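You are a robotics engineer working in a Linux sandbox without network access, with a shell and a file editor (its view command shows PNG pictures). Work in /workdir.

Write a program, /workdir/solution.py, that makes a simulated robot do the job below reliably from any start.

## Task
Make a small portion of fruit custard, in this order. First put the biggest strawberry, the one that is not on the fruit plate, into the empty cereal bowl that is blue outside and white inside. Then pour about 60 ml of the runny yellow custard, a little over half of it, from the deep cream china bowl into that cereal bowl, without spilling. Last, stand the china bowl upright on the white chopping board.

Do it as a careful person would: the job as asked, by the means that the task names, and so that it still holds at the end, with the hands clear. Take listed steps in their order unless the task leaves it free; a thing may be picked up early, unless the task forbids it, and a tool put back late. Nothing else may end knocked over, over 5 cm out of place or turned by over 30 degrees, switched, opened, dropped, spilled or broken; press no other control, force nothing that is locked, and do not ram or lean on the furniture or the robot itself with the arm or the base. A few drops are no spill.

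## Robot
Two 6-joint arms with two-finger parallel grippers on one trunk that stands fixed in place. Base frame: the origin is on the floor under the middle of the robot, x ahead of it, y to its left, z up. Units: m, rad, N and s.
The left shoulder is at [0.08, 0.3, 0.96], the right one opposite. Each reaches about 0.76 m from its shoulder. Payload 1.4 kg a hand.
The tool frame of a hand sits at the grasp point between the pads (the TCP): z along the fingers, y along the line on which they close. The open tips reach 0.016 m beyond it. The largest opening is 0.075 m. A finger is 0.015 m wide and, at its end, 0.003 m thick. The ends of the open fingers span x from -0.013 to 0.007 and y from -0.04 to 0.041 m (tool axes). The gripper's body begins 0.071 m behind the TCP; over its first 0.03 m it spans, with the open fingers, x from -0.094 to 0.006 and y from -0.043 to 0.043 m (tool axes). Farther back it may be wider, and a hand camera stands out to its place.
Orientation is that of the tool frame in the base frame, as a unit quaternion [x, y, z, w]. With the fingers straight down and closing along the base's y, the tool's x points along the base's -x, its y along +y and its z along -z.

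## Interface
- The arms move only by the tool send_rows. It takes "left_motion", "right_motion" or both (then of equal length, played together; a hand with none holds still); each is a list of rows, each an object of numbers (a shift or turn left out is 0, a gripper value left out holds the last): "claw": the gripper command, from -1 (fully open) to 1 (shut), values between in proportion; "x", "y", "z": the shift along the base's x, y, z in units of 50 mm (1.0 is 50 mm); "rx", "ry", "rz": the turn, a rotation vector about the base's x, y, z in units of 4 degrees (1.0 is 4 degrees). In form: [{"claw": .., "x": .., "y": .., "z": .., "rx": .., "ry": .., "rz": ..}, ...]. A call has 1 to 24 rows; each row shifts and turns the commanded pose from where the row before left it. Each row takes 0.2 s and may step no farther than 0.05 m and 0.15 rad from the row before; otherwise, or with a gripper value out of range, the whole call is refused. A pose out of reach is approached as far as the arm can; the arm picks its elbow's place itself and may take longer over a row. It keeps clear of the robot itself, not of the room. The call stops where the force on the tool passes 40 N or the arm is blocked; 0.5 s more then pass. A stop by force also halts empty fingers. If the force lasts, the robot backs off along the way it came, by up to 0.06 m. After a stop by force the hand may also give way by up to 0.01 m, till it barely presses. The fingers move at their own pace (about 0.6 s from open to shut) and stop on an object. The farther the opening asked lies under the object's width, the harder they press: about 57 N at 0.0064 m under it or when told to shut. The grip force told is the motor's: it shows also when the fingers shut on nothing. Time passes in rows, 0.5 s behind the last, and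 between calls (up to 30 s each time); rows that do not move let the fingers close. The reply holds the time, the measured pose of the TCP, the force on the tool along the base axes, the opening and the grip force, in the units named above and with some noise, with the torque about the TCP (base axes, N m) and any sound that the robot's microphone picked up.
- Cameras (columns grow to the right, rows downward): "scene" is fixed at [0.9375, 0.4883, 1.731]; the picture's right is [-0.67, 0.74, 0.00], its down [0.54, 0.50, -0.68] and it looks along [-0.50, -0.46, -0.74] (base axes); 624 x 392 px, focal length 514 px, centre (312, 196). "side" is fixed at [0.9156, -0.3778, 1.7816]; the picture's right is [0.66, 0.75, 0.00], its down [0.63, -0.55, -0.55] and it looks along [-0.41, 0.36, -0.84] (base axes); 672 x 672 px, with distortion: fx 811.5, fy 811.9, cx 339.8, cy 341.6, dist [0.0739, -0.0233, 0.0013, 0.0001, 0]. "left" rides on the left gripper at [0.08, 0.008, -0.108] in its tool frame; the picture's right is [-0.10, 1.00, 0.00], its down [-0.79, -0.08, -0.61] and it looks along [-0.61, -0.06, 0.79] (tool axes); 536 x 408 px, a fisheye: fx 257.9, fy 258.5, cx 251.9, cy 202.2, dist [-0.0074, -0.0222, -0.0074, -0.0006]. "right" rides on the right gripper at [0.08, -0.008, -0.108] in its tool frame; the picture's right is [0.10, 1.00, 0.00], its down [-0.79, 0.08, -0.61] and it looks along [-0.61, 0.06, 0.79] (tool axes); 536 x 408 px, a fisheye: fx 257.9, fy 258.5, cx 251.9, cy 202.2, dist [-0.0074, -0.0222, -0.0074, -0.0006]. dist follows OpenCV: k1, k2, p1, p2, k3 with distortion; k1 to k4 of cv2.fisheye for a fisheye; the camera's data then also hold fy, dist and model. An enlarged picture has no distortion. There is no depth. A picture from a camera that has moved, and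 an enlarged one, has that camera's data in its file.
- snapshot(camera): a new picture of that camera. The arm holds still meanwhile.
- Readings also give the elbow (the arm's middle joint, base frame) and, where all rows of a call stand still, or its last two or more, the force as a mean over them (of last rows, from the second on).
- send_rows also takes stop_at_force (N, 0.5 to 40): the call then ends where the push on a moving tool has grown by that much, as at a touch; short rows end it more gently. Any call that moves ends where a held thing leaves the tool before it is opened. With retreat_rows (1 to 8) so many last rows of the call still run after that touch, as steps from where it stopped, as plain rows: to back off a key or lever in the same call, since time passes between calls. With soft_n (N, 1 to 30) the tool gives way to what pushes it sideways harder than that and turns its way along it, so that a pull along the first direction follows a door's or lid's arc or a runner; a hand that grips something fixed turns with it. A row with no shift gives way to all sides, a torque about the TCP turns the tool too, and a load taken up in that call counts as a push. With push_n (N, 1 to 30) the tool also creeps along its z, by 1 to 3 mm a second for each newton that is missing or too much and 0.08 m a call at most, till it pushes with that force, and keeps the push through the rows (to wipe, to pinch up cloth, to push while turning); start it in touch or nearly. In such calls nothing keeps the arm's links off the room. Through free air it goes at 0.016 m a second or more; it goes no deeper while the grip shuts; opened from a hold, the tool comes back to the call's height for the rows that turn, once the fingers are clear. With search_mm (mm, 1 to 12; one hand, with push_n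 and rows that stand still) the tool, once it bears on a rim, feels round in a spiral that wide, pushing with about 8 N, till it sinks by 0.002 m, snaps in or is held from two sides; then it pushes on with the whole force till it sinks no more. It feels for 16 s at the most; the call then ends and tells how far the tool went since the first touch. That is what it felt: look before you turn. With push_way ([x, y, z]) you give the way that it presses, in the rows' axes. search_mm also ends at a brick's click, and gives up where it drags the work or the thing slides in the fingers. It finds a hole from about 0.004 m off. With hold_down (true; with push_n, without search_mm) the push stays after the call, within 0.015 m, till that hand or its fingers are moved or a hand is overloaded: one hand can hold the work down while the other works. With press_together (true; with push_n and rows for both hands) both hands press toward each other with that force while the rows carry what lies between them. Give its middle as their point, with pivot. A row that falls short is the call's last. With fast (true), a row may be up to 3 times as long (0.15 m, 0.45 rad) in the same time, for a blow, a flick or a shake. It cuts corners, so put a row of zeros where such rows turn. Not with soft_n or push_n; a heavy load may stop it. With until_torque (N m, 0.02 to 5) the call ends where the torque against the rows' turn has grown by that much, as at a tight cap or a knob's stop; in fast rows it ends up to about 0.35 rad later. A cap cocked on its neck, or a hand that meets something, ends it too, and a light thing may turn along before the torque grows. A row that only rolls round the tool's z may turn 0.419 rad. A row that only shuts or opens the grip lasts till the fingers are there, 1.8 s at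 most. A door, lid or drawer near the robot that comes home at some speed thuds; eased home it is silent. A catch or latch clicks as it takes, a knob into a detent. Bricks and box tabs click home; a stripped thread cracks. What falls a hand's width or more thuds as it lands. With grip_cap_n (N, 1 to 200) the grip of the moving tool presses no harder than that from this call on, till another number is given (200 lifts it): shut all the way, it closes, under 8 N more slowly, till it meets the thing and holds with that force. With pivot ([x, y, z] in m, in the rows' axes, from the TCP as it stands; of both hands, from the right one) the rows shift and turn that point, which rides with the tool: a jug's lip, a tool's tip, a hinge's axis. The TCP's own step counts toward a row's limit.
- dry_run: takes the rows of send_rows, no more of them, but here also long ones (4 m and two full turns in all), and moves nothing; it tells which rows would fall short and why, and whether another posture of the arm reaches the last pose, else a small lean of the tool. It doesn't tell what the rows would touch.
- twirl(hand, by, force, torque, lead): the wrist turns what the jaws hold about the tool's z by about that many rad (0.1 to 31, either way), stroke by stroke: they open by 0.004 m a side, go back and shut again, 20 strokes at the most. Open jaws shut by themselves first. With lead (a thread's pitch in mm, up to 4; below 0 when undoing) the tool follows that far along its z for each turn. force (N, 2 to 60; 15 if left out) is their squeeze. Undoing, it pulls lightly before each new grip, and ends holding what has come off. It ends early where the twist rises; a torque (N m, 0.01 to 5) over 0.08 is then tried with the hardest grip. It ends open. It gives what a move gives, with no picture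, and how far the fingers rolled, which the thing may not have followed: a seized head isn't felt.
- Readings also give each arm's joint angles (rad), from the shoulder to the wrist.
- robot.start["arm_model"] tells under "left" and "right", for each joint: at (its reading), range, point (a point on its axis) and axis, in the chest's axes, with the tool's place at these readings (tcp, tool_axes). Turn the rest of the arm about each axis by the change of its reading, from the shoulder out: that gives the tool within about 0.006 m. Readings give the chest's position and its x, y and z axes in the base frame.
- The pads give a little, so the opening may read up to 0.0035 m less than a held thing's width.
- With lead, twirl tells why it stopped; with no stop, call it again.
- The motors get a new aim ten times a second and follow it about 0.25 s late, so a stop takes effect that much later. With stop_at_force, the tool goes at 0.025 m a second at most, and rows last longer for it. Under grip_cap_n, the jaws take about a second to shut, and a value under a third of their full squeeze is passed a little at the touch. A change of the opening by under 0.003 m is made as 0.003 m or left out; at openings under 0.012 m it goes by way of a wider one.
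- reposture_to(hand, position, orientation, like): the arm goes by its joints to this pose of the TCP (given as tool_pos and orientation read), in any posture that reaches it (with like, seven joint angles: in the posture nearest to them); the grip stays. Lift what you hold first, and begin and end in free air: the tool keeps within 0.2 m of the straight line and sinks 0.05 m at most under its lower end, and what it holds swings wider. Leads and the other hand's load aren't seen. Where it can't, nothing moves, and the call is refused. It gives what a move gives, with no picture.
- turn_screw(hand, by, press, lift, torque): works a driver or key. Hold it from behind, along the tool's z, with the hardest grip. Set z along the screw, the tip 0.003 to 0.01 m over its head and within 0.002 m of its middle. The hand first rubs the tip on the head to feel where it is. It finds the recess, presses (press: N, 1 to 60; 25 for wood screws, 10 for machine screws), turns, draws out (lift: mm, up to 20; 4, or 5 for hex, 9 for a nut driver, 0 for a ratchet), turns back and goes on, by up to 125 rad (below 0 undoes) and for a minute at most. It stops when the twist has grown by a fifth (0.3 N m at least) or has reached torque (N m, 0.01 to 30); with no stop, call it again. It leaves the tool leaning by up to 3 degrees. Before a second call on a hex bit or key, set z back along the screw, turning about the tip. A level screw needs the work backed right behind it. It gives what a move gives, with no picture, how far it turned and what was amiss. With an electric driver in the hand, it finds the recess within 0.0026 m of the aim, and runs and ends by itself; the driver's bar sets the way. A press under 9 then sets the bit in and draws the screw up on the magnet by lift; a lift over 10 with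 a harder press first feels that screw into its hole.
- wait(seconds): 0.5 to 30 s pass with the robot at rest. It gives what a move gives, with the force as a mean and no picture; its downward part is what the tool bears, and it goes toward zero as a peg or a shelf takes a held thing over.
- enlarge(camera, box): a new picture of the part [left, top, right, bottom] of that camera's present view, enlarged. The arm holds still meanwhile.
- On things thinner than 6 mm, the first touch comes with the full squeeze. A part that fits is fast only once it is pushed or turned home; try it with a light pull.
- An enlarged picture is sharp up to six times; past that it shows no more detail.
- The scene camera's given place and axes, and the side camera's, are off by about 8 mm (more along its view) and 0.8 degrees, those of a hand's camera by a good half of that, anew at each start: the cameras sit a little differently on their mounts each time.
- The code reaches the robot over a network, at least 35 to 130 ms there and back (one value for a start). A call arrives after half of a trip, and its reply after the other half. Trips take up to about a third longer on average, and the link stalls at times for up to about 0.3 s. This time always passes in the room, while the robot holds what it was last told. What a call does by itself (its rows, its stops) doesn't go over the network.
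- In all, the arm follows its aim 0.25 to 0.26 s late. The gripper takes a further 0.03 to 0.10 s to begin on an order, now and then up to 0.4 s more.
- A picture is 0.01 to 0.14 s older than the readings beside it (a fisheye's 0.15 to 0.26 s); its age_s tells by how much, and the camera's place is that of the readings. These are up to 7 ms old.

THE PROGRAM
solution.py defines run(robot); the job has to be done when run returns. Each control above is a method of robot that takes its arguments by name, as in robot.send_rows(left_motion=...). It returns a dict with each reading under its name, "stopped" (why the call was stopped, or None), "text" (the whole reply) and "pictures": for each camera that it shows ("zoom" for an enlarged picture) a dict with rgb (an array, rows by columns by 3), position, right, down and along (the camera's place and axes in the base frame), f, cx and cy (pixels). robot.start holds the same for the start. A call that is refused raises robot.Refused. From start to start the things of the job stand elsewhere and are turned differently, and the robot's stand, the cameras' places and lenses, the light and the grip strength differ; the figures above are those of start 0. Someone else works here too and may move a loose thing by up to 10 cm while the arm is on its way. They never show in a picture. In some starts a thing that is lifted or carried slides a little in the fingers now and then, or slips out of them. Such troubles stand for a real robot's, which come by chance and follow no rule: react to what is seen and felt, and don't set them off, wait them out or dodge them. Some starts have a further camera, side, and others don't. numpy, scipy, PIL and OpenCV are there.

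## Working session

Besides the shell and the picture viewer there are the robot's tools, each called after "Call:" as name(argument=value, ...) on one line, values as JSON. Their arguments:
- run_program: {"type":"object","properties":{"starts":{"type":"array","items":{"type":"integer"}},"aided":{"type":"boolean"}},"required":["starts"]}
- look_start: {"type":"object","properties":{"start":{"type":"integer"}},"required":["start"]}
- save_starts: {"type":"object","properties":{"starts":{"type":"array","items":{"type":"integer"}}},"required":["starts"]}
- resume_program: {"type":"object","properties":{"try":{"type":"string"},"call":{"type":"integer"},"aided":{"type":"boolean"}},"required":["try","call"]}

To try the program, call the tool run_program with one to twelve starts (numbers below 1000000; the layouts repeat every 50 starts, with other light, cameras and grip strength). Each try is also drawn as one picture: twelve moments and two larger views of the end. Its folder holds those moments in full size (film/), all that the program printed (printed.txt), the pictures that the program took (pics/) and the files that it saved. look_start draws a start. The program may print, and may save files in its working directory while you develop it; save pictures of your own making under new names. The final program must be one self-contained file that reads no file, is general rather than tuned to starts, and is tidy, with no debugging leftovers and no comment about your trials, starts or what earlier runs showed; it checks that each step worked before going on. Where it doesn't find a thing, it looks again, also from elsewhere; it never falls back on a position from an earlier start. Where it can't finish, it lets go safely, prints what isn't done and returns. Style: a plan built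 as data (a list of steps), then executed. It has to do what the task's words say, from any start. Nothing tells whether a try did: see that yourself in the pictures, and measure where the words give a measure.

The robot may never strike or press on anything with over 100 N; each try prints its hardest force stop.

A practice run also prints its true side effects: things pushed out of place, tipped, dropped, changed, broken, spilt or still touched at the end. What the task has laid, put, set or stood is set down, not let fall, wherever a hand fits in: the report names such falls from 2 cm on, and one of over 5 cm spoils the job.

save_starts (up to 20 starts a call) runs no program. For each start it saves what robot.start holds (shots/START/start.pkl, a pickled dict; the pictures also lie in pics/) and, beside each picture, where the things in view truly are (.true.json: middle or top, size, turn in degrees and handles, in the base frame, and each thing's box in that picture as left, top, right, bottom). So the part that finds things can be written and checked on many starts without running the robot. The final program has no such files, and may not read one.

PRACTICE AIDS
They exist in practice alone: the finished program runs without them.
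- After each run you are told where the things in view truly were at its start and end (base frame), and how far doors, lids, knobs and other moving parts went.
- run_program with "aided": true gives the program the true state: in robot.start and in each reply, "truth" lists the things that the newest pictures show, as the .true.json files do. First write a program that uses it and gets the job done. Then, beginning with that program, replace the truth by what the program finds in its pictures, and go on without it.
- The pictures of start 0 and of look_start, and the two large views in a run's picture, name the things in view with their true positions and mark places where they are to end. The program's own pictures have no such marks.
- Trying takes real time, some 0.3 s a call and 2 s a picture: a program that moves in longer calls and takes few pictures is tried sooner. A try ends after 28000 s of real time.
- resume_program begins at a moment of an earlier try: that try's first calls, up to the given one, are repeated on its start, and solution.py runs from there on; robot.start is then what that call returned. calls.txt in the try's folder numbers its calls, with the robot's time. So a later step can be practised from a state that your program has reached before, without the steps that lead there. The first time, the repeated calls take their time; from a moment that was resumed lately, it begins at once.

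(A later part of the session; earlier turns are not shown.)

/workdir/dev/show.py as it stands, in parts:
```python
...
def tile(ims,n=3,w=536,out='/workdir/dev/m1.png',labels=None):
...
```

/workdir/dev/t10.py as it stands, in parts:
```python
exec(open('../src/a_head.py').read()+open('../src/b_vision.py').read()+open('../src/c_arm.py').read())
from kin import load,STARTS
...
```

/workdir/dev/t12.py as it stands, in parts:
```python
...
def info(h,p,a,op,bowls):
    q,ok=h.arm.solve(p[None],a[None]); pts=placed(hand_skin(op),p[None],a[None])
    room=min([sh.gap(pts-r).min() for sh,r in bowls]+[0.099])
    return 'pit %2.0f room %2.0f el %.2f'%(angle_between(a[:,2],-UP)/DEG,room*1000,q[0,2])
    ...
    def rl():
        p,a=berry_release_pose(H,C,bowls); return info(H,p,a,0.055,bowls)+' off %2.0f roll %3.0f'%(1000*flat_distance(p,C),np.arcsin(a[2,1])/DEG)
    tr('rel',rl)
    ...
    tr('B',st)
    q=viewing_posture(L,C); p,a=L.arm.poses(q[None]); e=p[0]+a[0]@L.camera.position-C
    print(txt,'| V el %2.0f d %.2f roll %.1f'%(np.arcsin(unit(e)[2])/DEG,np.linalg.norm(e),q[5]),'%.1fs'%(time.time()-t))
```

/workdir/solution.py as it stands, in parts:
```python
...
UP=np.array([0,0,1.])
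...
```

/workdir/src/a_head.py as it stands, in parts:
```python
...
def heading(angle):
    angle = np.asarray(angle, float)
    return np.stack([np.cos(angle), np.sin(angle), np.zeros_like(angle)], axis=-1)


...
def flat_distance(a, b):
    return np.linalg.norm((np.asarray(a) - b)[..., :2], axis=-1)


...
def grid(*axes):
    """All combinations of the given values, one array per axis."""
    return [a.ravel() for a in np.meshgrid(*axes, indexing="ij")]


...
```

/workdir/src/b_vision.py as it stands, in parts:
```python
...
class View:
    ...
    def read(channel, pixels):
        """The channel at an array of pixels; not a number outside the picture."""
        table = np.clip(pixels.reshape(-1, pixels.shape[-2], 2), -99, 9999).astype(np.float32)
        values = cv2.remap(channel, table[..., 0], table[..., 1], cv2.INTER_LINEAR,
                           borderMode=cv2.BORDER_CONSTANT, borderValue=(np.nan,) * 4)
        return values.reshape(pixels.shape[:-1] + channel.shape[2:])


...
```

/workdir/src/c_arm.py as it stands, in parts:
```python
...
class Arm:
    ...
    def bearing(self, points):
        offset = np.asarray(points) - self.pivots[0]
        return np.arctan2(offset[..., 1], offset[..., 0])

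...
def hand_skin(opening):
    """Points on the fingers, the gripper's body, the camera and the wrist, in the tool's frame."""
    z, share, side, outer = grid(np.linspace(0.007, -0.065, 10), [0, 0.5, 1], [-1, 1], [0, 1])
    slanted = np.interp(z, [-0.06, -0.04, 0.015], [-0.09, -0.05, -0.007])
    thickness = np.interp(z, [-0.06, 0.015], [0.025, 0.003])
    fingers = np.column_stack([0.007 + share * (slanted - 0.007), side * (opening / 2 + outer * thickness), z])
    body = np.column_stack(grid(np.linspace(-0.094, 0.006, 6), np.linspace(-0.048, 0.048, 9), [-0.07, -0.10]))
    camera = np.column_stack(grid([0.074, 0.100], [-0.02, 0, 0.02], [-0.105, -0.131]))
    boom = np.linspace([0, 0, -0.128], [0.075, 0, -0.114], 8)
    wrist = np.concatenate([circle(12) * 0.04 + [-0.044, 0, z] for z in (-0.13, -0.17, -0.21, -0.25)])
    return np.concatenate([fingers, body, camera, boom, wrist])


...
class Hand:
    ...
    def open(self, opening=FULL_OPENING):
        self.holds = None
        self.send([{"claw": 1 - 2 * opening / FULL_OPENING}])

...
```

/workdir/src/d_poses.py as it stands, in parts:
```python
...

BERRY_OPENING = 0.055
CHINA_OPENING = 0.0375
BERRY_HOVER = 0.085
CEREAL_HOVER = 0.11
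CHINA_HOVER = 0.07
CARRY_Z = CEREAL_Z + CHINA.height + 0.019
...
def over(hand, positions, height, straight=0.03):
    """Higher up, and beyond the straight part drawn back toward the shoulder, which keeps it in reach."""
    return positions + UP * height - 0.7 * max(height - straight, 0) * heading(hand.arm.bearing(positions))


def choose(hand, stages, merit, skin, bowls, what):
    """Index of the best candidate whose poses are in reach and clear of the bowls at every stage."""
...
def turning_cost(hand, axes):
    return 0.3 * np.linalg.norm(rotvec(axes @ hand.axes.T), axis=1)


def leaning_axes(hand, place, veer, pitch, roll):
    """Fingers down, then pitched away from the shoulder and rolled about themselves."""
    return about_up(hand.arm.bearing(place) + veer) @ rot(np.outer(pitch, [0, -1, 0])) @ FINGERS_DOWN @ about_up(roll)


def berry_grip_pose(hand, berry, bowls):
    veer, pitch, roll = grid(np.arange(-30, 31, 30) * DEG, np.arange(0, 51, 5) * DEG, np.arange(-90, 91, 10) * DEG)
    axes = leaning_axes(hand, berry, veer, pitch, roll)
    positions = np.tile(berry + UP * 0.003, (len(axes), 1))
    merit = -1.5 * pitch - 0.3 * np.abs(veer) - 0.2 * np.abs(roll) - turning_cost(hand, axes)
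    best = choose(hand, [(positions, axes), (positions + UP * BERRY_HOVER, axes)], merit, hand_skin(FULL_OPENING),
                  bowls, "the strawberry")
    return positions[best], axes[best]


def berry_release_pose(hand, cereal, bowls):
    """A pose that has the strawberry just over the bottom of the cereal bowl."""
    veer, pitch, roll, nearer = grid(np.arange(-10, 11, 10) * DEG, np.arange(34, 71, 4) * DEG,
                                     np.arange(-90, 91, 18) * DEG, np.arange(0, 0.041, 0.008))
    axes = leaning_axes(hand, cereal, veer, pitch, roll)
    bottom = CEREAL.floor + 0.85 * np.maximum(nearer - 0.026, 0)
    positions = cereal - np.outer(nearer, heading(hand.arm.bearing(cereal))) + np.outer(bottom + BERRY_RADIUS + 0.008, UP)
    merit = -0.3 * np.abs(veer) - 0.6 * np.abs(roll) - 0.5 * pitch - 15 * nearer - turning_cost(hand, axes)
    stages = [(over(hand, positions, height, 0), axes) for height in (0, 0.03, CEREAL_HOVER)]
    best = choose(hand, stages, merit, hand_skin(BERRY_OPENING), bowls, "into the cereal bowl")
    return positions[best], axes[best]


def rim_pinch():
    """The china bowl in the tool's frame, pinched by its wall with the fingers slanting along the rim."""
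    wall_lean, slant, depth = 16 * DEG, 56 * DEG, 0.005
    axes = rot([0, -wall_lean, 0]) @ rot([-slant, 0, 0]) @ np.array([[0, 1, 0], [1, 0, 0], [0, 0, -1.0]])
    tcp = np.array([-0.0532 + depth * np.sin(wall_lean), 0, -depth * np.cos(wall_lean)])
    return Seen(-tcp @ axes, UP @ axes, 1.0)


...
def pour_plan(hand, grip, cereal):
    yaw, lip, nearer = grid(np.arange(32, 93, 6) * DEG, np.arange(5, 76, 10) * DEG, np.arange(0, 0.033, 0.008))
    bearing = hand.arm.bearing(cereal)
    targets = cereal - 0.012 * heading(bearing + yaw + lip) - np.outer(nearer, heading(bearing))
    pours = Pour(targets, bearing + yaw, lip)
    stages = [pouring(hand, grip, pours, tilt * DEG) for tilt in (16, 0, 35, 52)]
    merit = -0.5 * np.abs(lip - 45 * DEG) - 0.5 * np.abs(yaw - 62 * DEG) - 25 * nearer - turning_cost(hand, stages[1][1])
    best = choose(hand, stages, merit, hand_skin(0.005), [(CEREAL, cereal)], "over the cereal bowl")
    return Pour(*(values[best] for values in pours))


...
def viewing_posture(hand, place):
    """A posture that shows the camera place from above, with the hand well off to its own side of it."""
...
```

View /workdir/dev/m1.png

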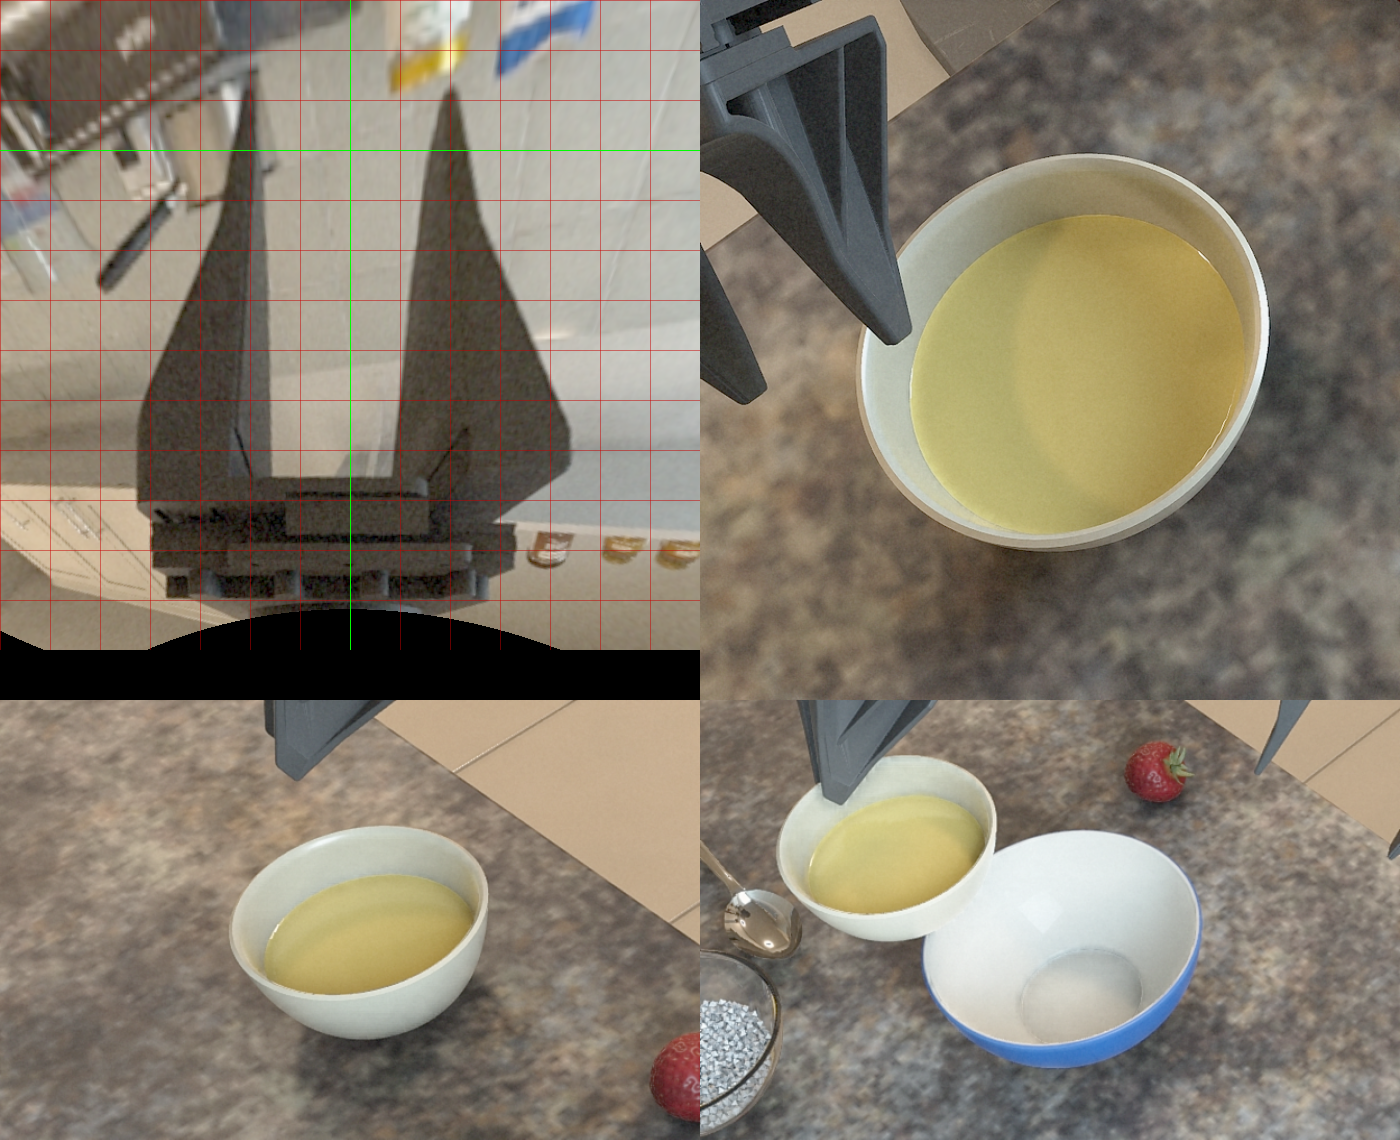

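```bash
cd /workdir; python - <<'EOF'
p='src/c_arm.py'; s=open(p).read()
s=s.replace("np.interp(z, [-0.06, 0.015], [0.025, 0.003])","np.interp(z, [-0.05, -0.02, 0.015], [0.0235, 0.0095, 0.003])")
open(p,'w').write(s)
p='src/d_poses.py'; s=open(p).read()
a=s.index('def berry_release_pose'); b=s.index('def rim_pinch')
s=s[:a]+'''def berry_release_pose(hand, cereal, bowls):
    """A pose that has the strawberry as low in the cereal bowl as the hand's size and reach allow."""
    pitch, roll, beyond, lift = grid(np.arange(34, 75, 4) * DEG, np.arange(-45, 46, 15) * DEG,
                                     np.arange(-0.04, 0.025, 0.008), [0.005, 0.010, 0.015, 0.022, 0.029, 0.036])
    axes = leaning_axes(hand, cereal, 0 * pitch, pitch, roll)
    berries = cereal + np.outer(beyond, heading(hand.arm.bearing(cereal))) + np.outer(CEREAL.floor + BERRY_RADIUS + lift, UP)
    positions = berries - axes[:, :, 2] * BERRY_AHEAD
    merit = (-50 * lift - 60 * np.maximum(lift - 0.015, 0) - 10 * np.abs(beyond) - 0.6 * np.abs(roll) - 0.5 * pitch
             - 500 * np.maximum(BERRY_RADIUS + 0.004 - CEREAL.gap(berries - cereal), 0) - turning_cost(hand, axes))
    stages = [(over(hand, positions, height, 0), axes) for height in (0, 0.03, CEREAL_Z + 0.065 - positions[:, 2:])]
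    best = choose(hand, stages, merit, hand_skin(BERRY_OPENING), bowls, "into the cereal bowl")
    return positions[best], axes[best]


'''+s[b:]
s=s.replace("BERRY_OPENING = 0.055","BERRY_AHEAD = 0.004\nBERRY_OPENING = 0.048").replace("0.7 * max(height - straight, 0)","0.7 * np.maximum(height - straight, 0)")
s=s.replace("positions = np.tile(berry + UP * 0.003, (len(axes), 1))","positions = berry - axes[:, :, 2] * BERRY_AHEAD")
s=s.replace("CEREAL_HOVER = 0.11\n","")
s=s.replace("np.arange(0, 0.033, 0.008))\n    bearing","np.arange(0, 0.041, 0.008))\n    bearing")
open(p,'w').write(s)
p='dev/t12.py'; s=open(p).read()
s=s.replace("info(H,p,a,0.055,bowls)+' off %2.0f roll %3.0f'%(1000*flat_distance(p,C),np.arcsin(a[2,1])/DEG)","info(H,p,a,0.048,bowls)+' off %3.0f lift %2.0f roll %3.0f'%(1000*(p+a[:,2]*BERRY_AHEAD-C)@heading(H.arm.bearing(C)),1000*((p+a[:,2]*BERRY_AHEAD-C)[2]-CEREAL.floor-BERRY_RADIUS),np.arcsin(a[2,1])/DEG)")
s=s.replace("q=viewing_posture(L,C)","q=L.posture")
open(p,'w').write(s)
EOF
cd dev; python t12.py | cut -c1-4,30-88,110-200
```

```text
Seen 0.05113912, 0.00540399]), axis=array([-0.79692206,  0.2756support=1.0)
 0 | | rel pit 50 room 18 el 0.70 off  24 lift 15 roll   0 | D yaw 62 lip 45 off 12 room 49 el 1.23 | B mar 50 room 99 el 0.75 | V el  2 d 0.57 roll -0.0 
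 1 | | rel pit 42 room 17 el 0.93 off  16 lift 10 roll   0 | D yaw 62 lip 45 off 12 room 49 el 1.51 | B mar 80 room 99 el 1.73 | V el  2 d 0.60 roll -0.0 
 2 | | rel pit 62 room  6 el 0.59 off   0 lift 29 roll   0 | D yaw 50 lip 45 off 26 room 72 el 0.81 | B mar 60 room 54 el 0.85 | V el  3 d 0.51 roll -0.0 
 3 | | rel pit 50 room 18 el 0.92 off  24 lift 15 roll   0 | D yaw 62 lip 45 off 12 room 49 el 1.34 | B mar 80 room 99 el 0.96 | V el  3 d 0.52 roll -0.0 
 4 | | rel pit 34 room 19 el 0.93 off   8 lift 10 roll   0 | D yaw 62 lip 45 off 12 room 49 el 1.66 | B mar 80 room 99 el 1.40 | V el  3 d 0.58 roll -0.0 
 5 | | rel pit 38 room 17 el 0.96 off   8 lift 10 roll   0 | D yaw 62 lip 45 off 12 room 49 el 1.58 | B mar 80 room 92 el 1.26 | V el  3 d 0.55 roll -0.0 
 6 | | rel pit 54 room 10 el 0.55 off  24 lift  5 roll   0 | D yaw 56 lip 45 off 12 room 49 el 1.03 | B -------------------- | V el  3 d 0.56 roll -0.0 4.
 7 | | rel pit 42 room 17 el 0.79 off  16 lift 10 roll   0 | D yaw 62 lip 45 off 12 room 49 el 1.44 | B mar 80 room 76 el 1.46 | V el  3 d 0.52 roll -0.0 
 8 | | rel pit 42 room 17 el 0.76 off  16 lift 10 roll   0 | D yaw 62 lip 45 off 12 room 49 el 1.42 | B mar 80 room 99 el 1.38 | V el  2 d 0.58 roll -0.0 
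 9 | | rel pit 58 room 10 el 0.53 off  24 lift 15 roll   0 | D yaw 50 lip 45 off 12 room 49 el 0.90 | B mar 50 room 99 el 0.83 | V el  3 d 0.54 roll -0.0 
10 | | rel pit 46 room 15 el 0.93 off  16 lift 10 roll   0 | D yaw 62 lip 45 off 12 room 49 el 1.40 | B mar 80 room 52 el 1.60 | V el  3 d 0.56 roll -0.0 
11 | | rel -------------------- | D  room 99 el 1.78 | P ------r 50 room 94 el 0.89 | V el  3 d 0.50 roll -0.0 2.2s
12 | | rel pit 38 room 17 el 0.96 off   8 lift 10 roll   0 | D yaw 62 lip 45 off 12 room 49 el 1.58 | B mar 80 room 99 el 1.29 | V el  2 d 0.56 roll -0.0 
13 | | rel pit 54 room 10 el 0.67 off  24 lift  5 roll   0 | D yaw 56 lip 45 off 12 room 49 el 1.08 | B mar 80 room 99 el 0.94 | V el  3 d 0.53 roll -0.0 
14 | | rel pit 42 room 17 el 0.92 off  16 lift 10 roll   0 | D yaw 62 lip 45 off 12 room 49 el 1.50 | B mar 80 room 78 el 1.52 | V el  3 d 0.55 roll -0.0 
15 | | rel pit 62 room  9 el 0.55 off   8 lift 29 roll   0 | D yaw 50 lip 45 off 19 room 64 el 0.79 | B mar 60 room 63 el 0.77 | V el  3 d 0.45 roll -0.0 
16 | | rel pit 50 room 18 el 0.90 off  24 lift 15 roll   0 | D yaw 62 lip 45 off 12 room 49 el 1.33 | B mar 80 room 99 el 1.11 | V el  3 d 0.53 roll -0.0 
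17 | | rel pit 42 room 17 el 0.78 off  16 lift 10 roll   0 | D yaw 62 lip 45 off 12 room 49 el 1.43 | B mar 80 room 99 el 1.78 | V el  3 d 0.54 roll -0.0 
18 | | rel pit 50 room 18 el 0.79 off  24 lift 15 roll   0 | D yaw 62 lip 45 off 12 room 49 el 1.27 | B mar 70 room 55 el 0.74 | V el  4 d 0.42 roll -0.0 
19 | | rel pit 54 room 10 el 0.71 off  24 lift  5 roll   0 | D yaw 56 lip 45 off 12 room 49 el 1.10 | B mar 80 room 99 el 1.15 | V el  2 d 0.59 roll -0.0 
20 | | rel pit 50 room 18 el 0.84 off  24 lift 15 roll   0 | D yaw 62 lip 45 off 12 room 49 el 1.29 | B mar 60 room 85 el 0.85 | V el  3 d 0.55 roll -0.0 
21 | | rel pit 42 room 17 el 0.85 off  16 lift 10 roll   0 | D yaw 62 lip 45 off 12 room 49 el 1.46 | B mar 80 room 99 el 1.37 | V el  3 d 0.54 roll -0.0 
22 | | rel pit 38 room 17 el 0.96 off   8 lift 10 roll   0 | D yaw 62 lip 45 off 12 room 49 el 1.58 | B mar 80 room 53 el 1.73 | V el  3 d 0.54 roll 0.0 1
23 | | rel pit 54 room 10 el 0.75 off  24 lift  5 roll   0 | D yaw 62 lip 45 off 12 room 49 el 1.09 | B mar 80 room 97 el 0.82 | V el  3 d 0.52 roll -0.0 
24 | | rel pit 34 room 13 el 0.89 off   0 lift  5 roll   0 | D yaw 62 lip 45 off 12 room 49 el 1.59 | B mar 80 room 99 el 1.03 | V el  3 d 0.51 roll -0.0 
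25 | | rel pit 66 room  5 el 0.60 off   8 lift 29 roll   0 | D yaw 50 lip 45 off 33 room 79 el 0.84 | B mar 60 room 99 el 0.79 | V el  3 d 0.54 roll -0.0 
26 | | rel pit 62 room  6 el 0.60 off   0 lift 29 roll   0 | D yaw 50 lip 45 off 26 room 72 el 0.81 | B mar 40 room 67 el 0.84 | V el  3 d 0.48 roll -0.0 
27 | | rel pit 38 room 17 el 0.96 off   8 lift 10 roll   0 | D yaw 62 lip 45 off 12 room 49 el 1.58 | B mar 80 room 92 el 1.54 | V el  3 d 0.54 roll -0.0 
28 | | rel pit 50 room 18 el 0.93 off  24 lift 15 roll   0 | D yaw 62 lip 45 off 12 room 49 el 1.35 | B mar 80 room 99 el 1.04 | V el  4 d 0.52 roll -0.0 
29 | | rel pit 34 room 19 el 1.19 off   8 lift 10 roll   0 | D yaw 62 lip 45 off 12 room 49 el 1.80 | B mar 80 room 34 el 1.53 | V el  3 d 0.52 roll -0.3 
30 | | rel pit 34 room 15 el 0.88 off   8 lift  5 roll   0 | D yaw 62 lip 45 off 12 room 49 el 1.63 | B mar 80 room 52 el 1.64 | V el  3 d 0.55 roll -0.0 
31 | | rel pit 34 room 19 el 1.13 off   8 lift 10 roll   0 | D yaw 62 lip 45 off 12 room 49 el 1.77 | B mar 80 room 73 el 1.60 | V el 15 d 0.68 roll -0.6 
33 | | rel pit 42 room 17 el 0.87 off  16 lift 10 roll   0 | D yaw 62 lip 45 off 12 room 49 el 1.47 | B mar 80 room 99 el 1.38 | V el  3 d 0.55 roll -0.0 
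34 | | rel pit 34 room 19 el 1.30 off   8 lift 10 roll   0 | D yaw 62 lip 45 off 12 room 49 el 1.87 | B mar 80 room 99 el 1.20 | V el  2 d 0.56 roll -0.0 
35 | | rel pit 46 room 15 el 0.86 off  16 lift 10 roll   0 | D yaw 62 lip 45 off 12 room 49 el 1.36 | B mar 80 room 82 el 1.43 | V el  3 d 0.52 roll -0.0 
36 | | rel pit 38 room 17 el 0.96 off   8 lift 10 roll   0 | D yaw 62 lip 45 off 12 room 49 el 1.58 | B mar 80 room 60 el 1.48 | V el  3 d 0.55 roll -0.0 
37 | | rel pit 42 room 17 el 0.82 off  16 lift 10 roll   0 | D yaw 62 lip 45 off 12 room 49 el 1.45 | B mar 60 room 99 el 0.76 | V el  3 d 0.53 roll -0.0 
38 | | rel pit 38 room 17 el 0.93 off   8 lift 10 roll   0 | D yaw 62 lip 45 off 12 room 49 el 1.56 | B mar 70 room 99 el 0.76 | V el  2 d 0.58 roll -0.0 
39 | | rel pit 66 room  9 el 0.55 off   0 lift 36 roll   0 | D yaw 50 lip 45 off 41 room 82 el 0.83 | B mar 80 room 99 el 1.00 | V el  3 d 0.54 roll -0.0 
```

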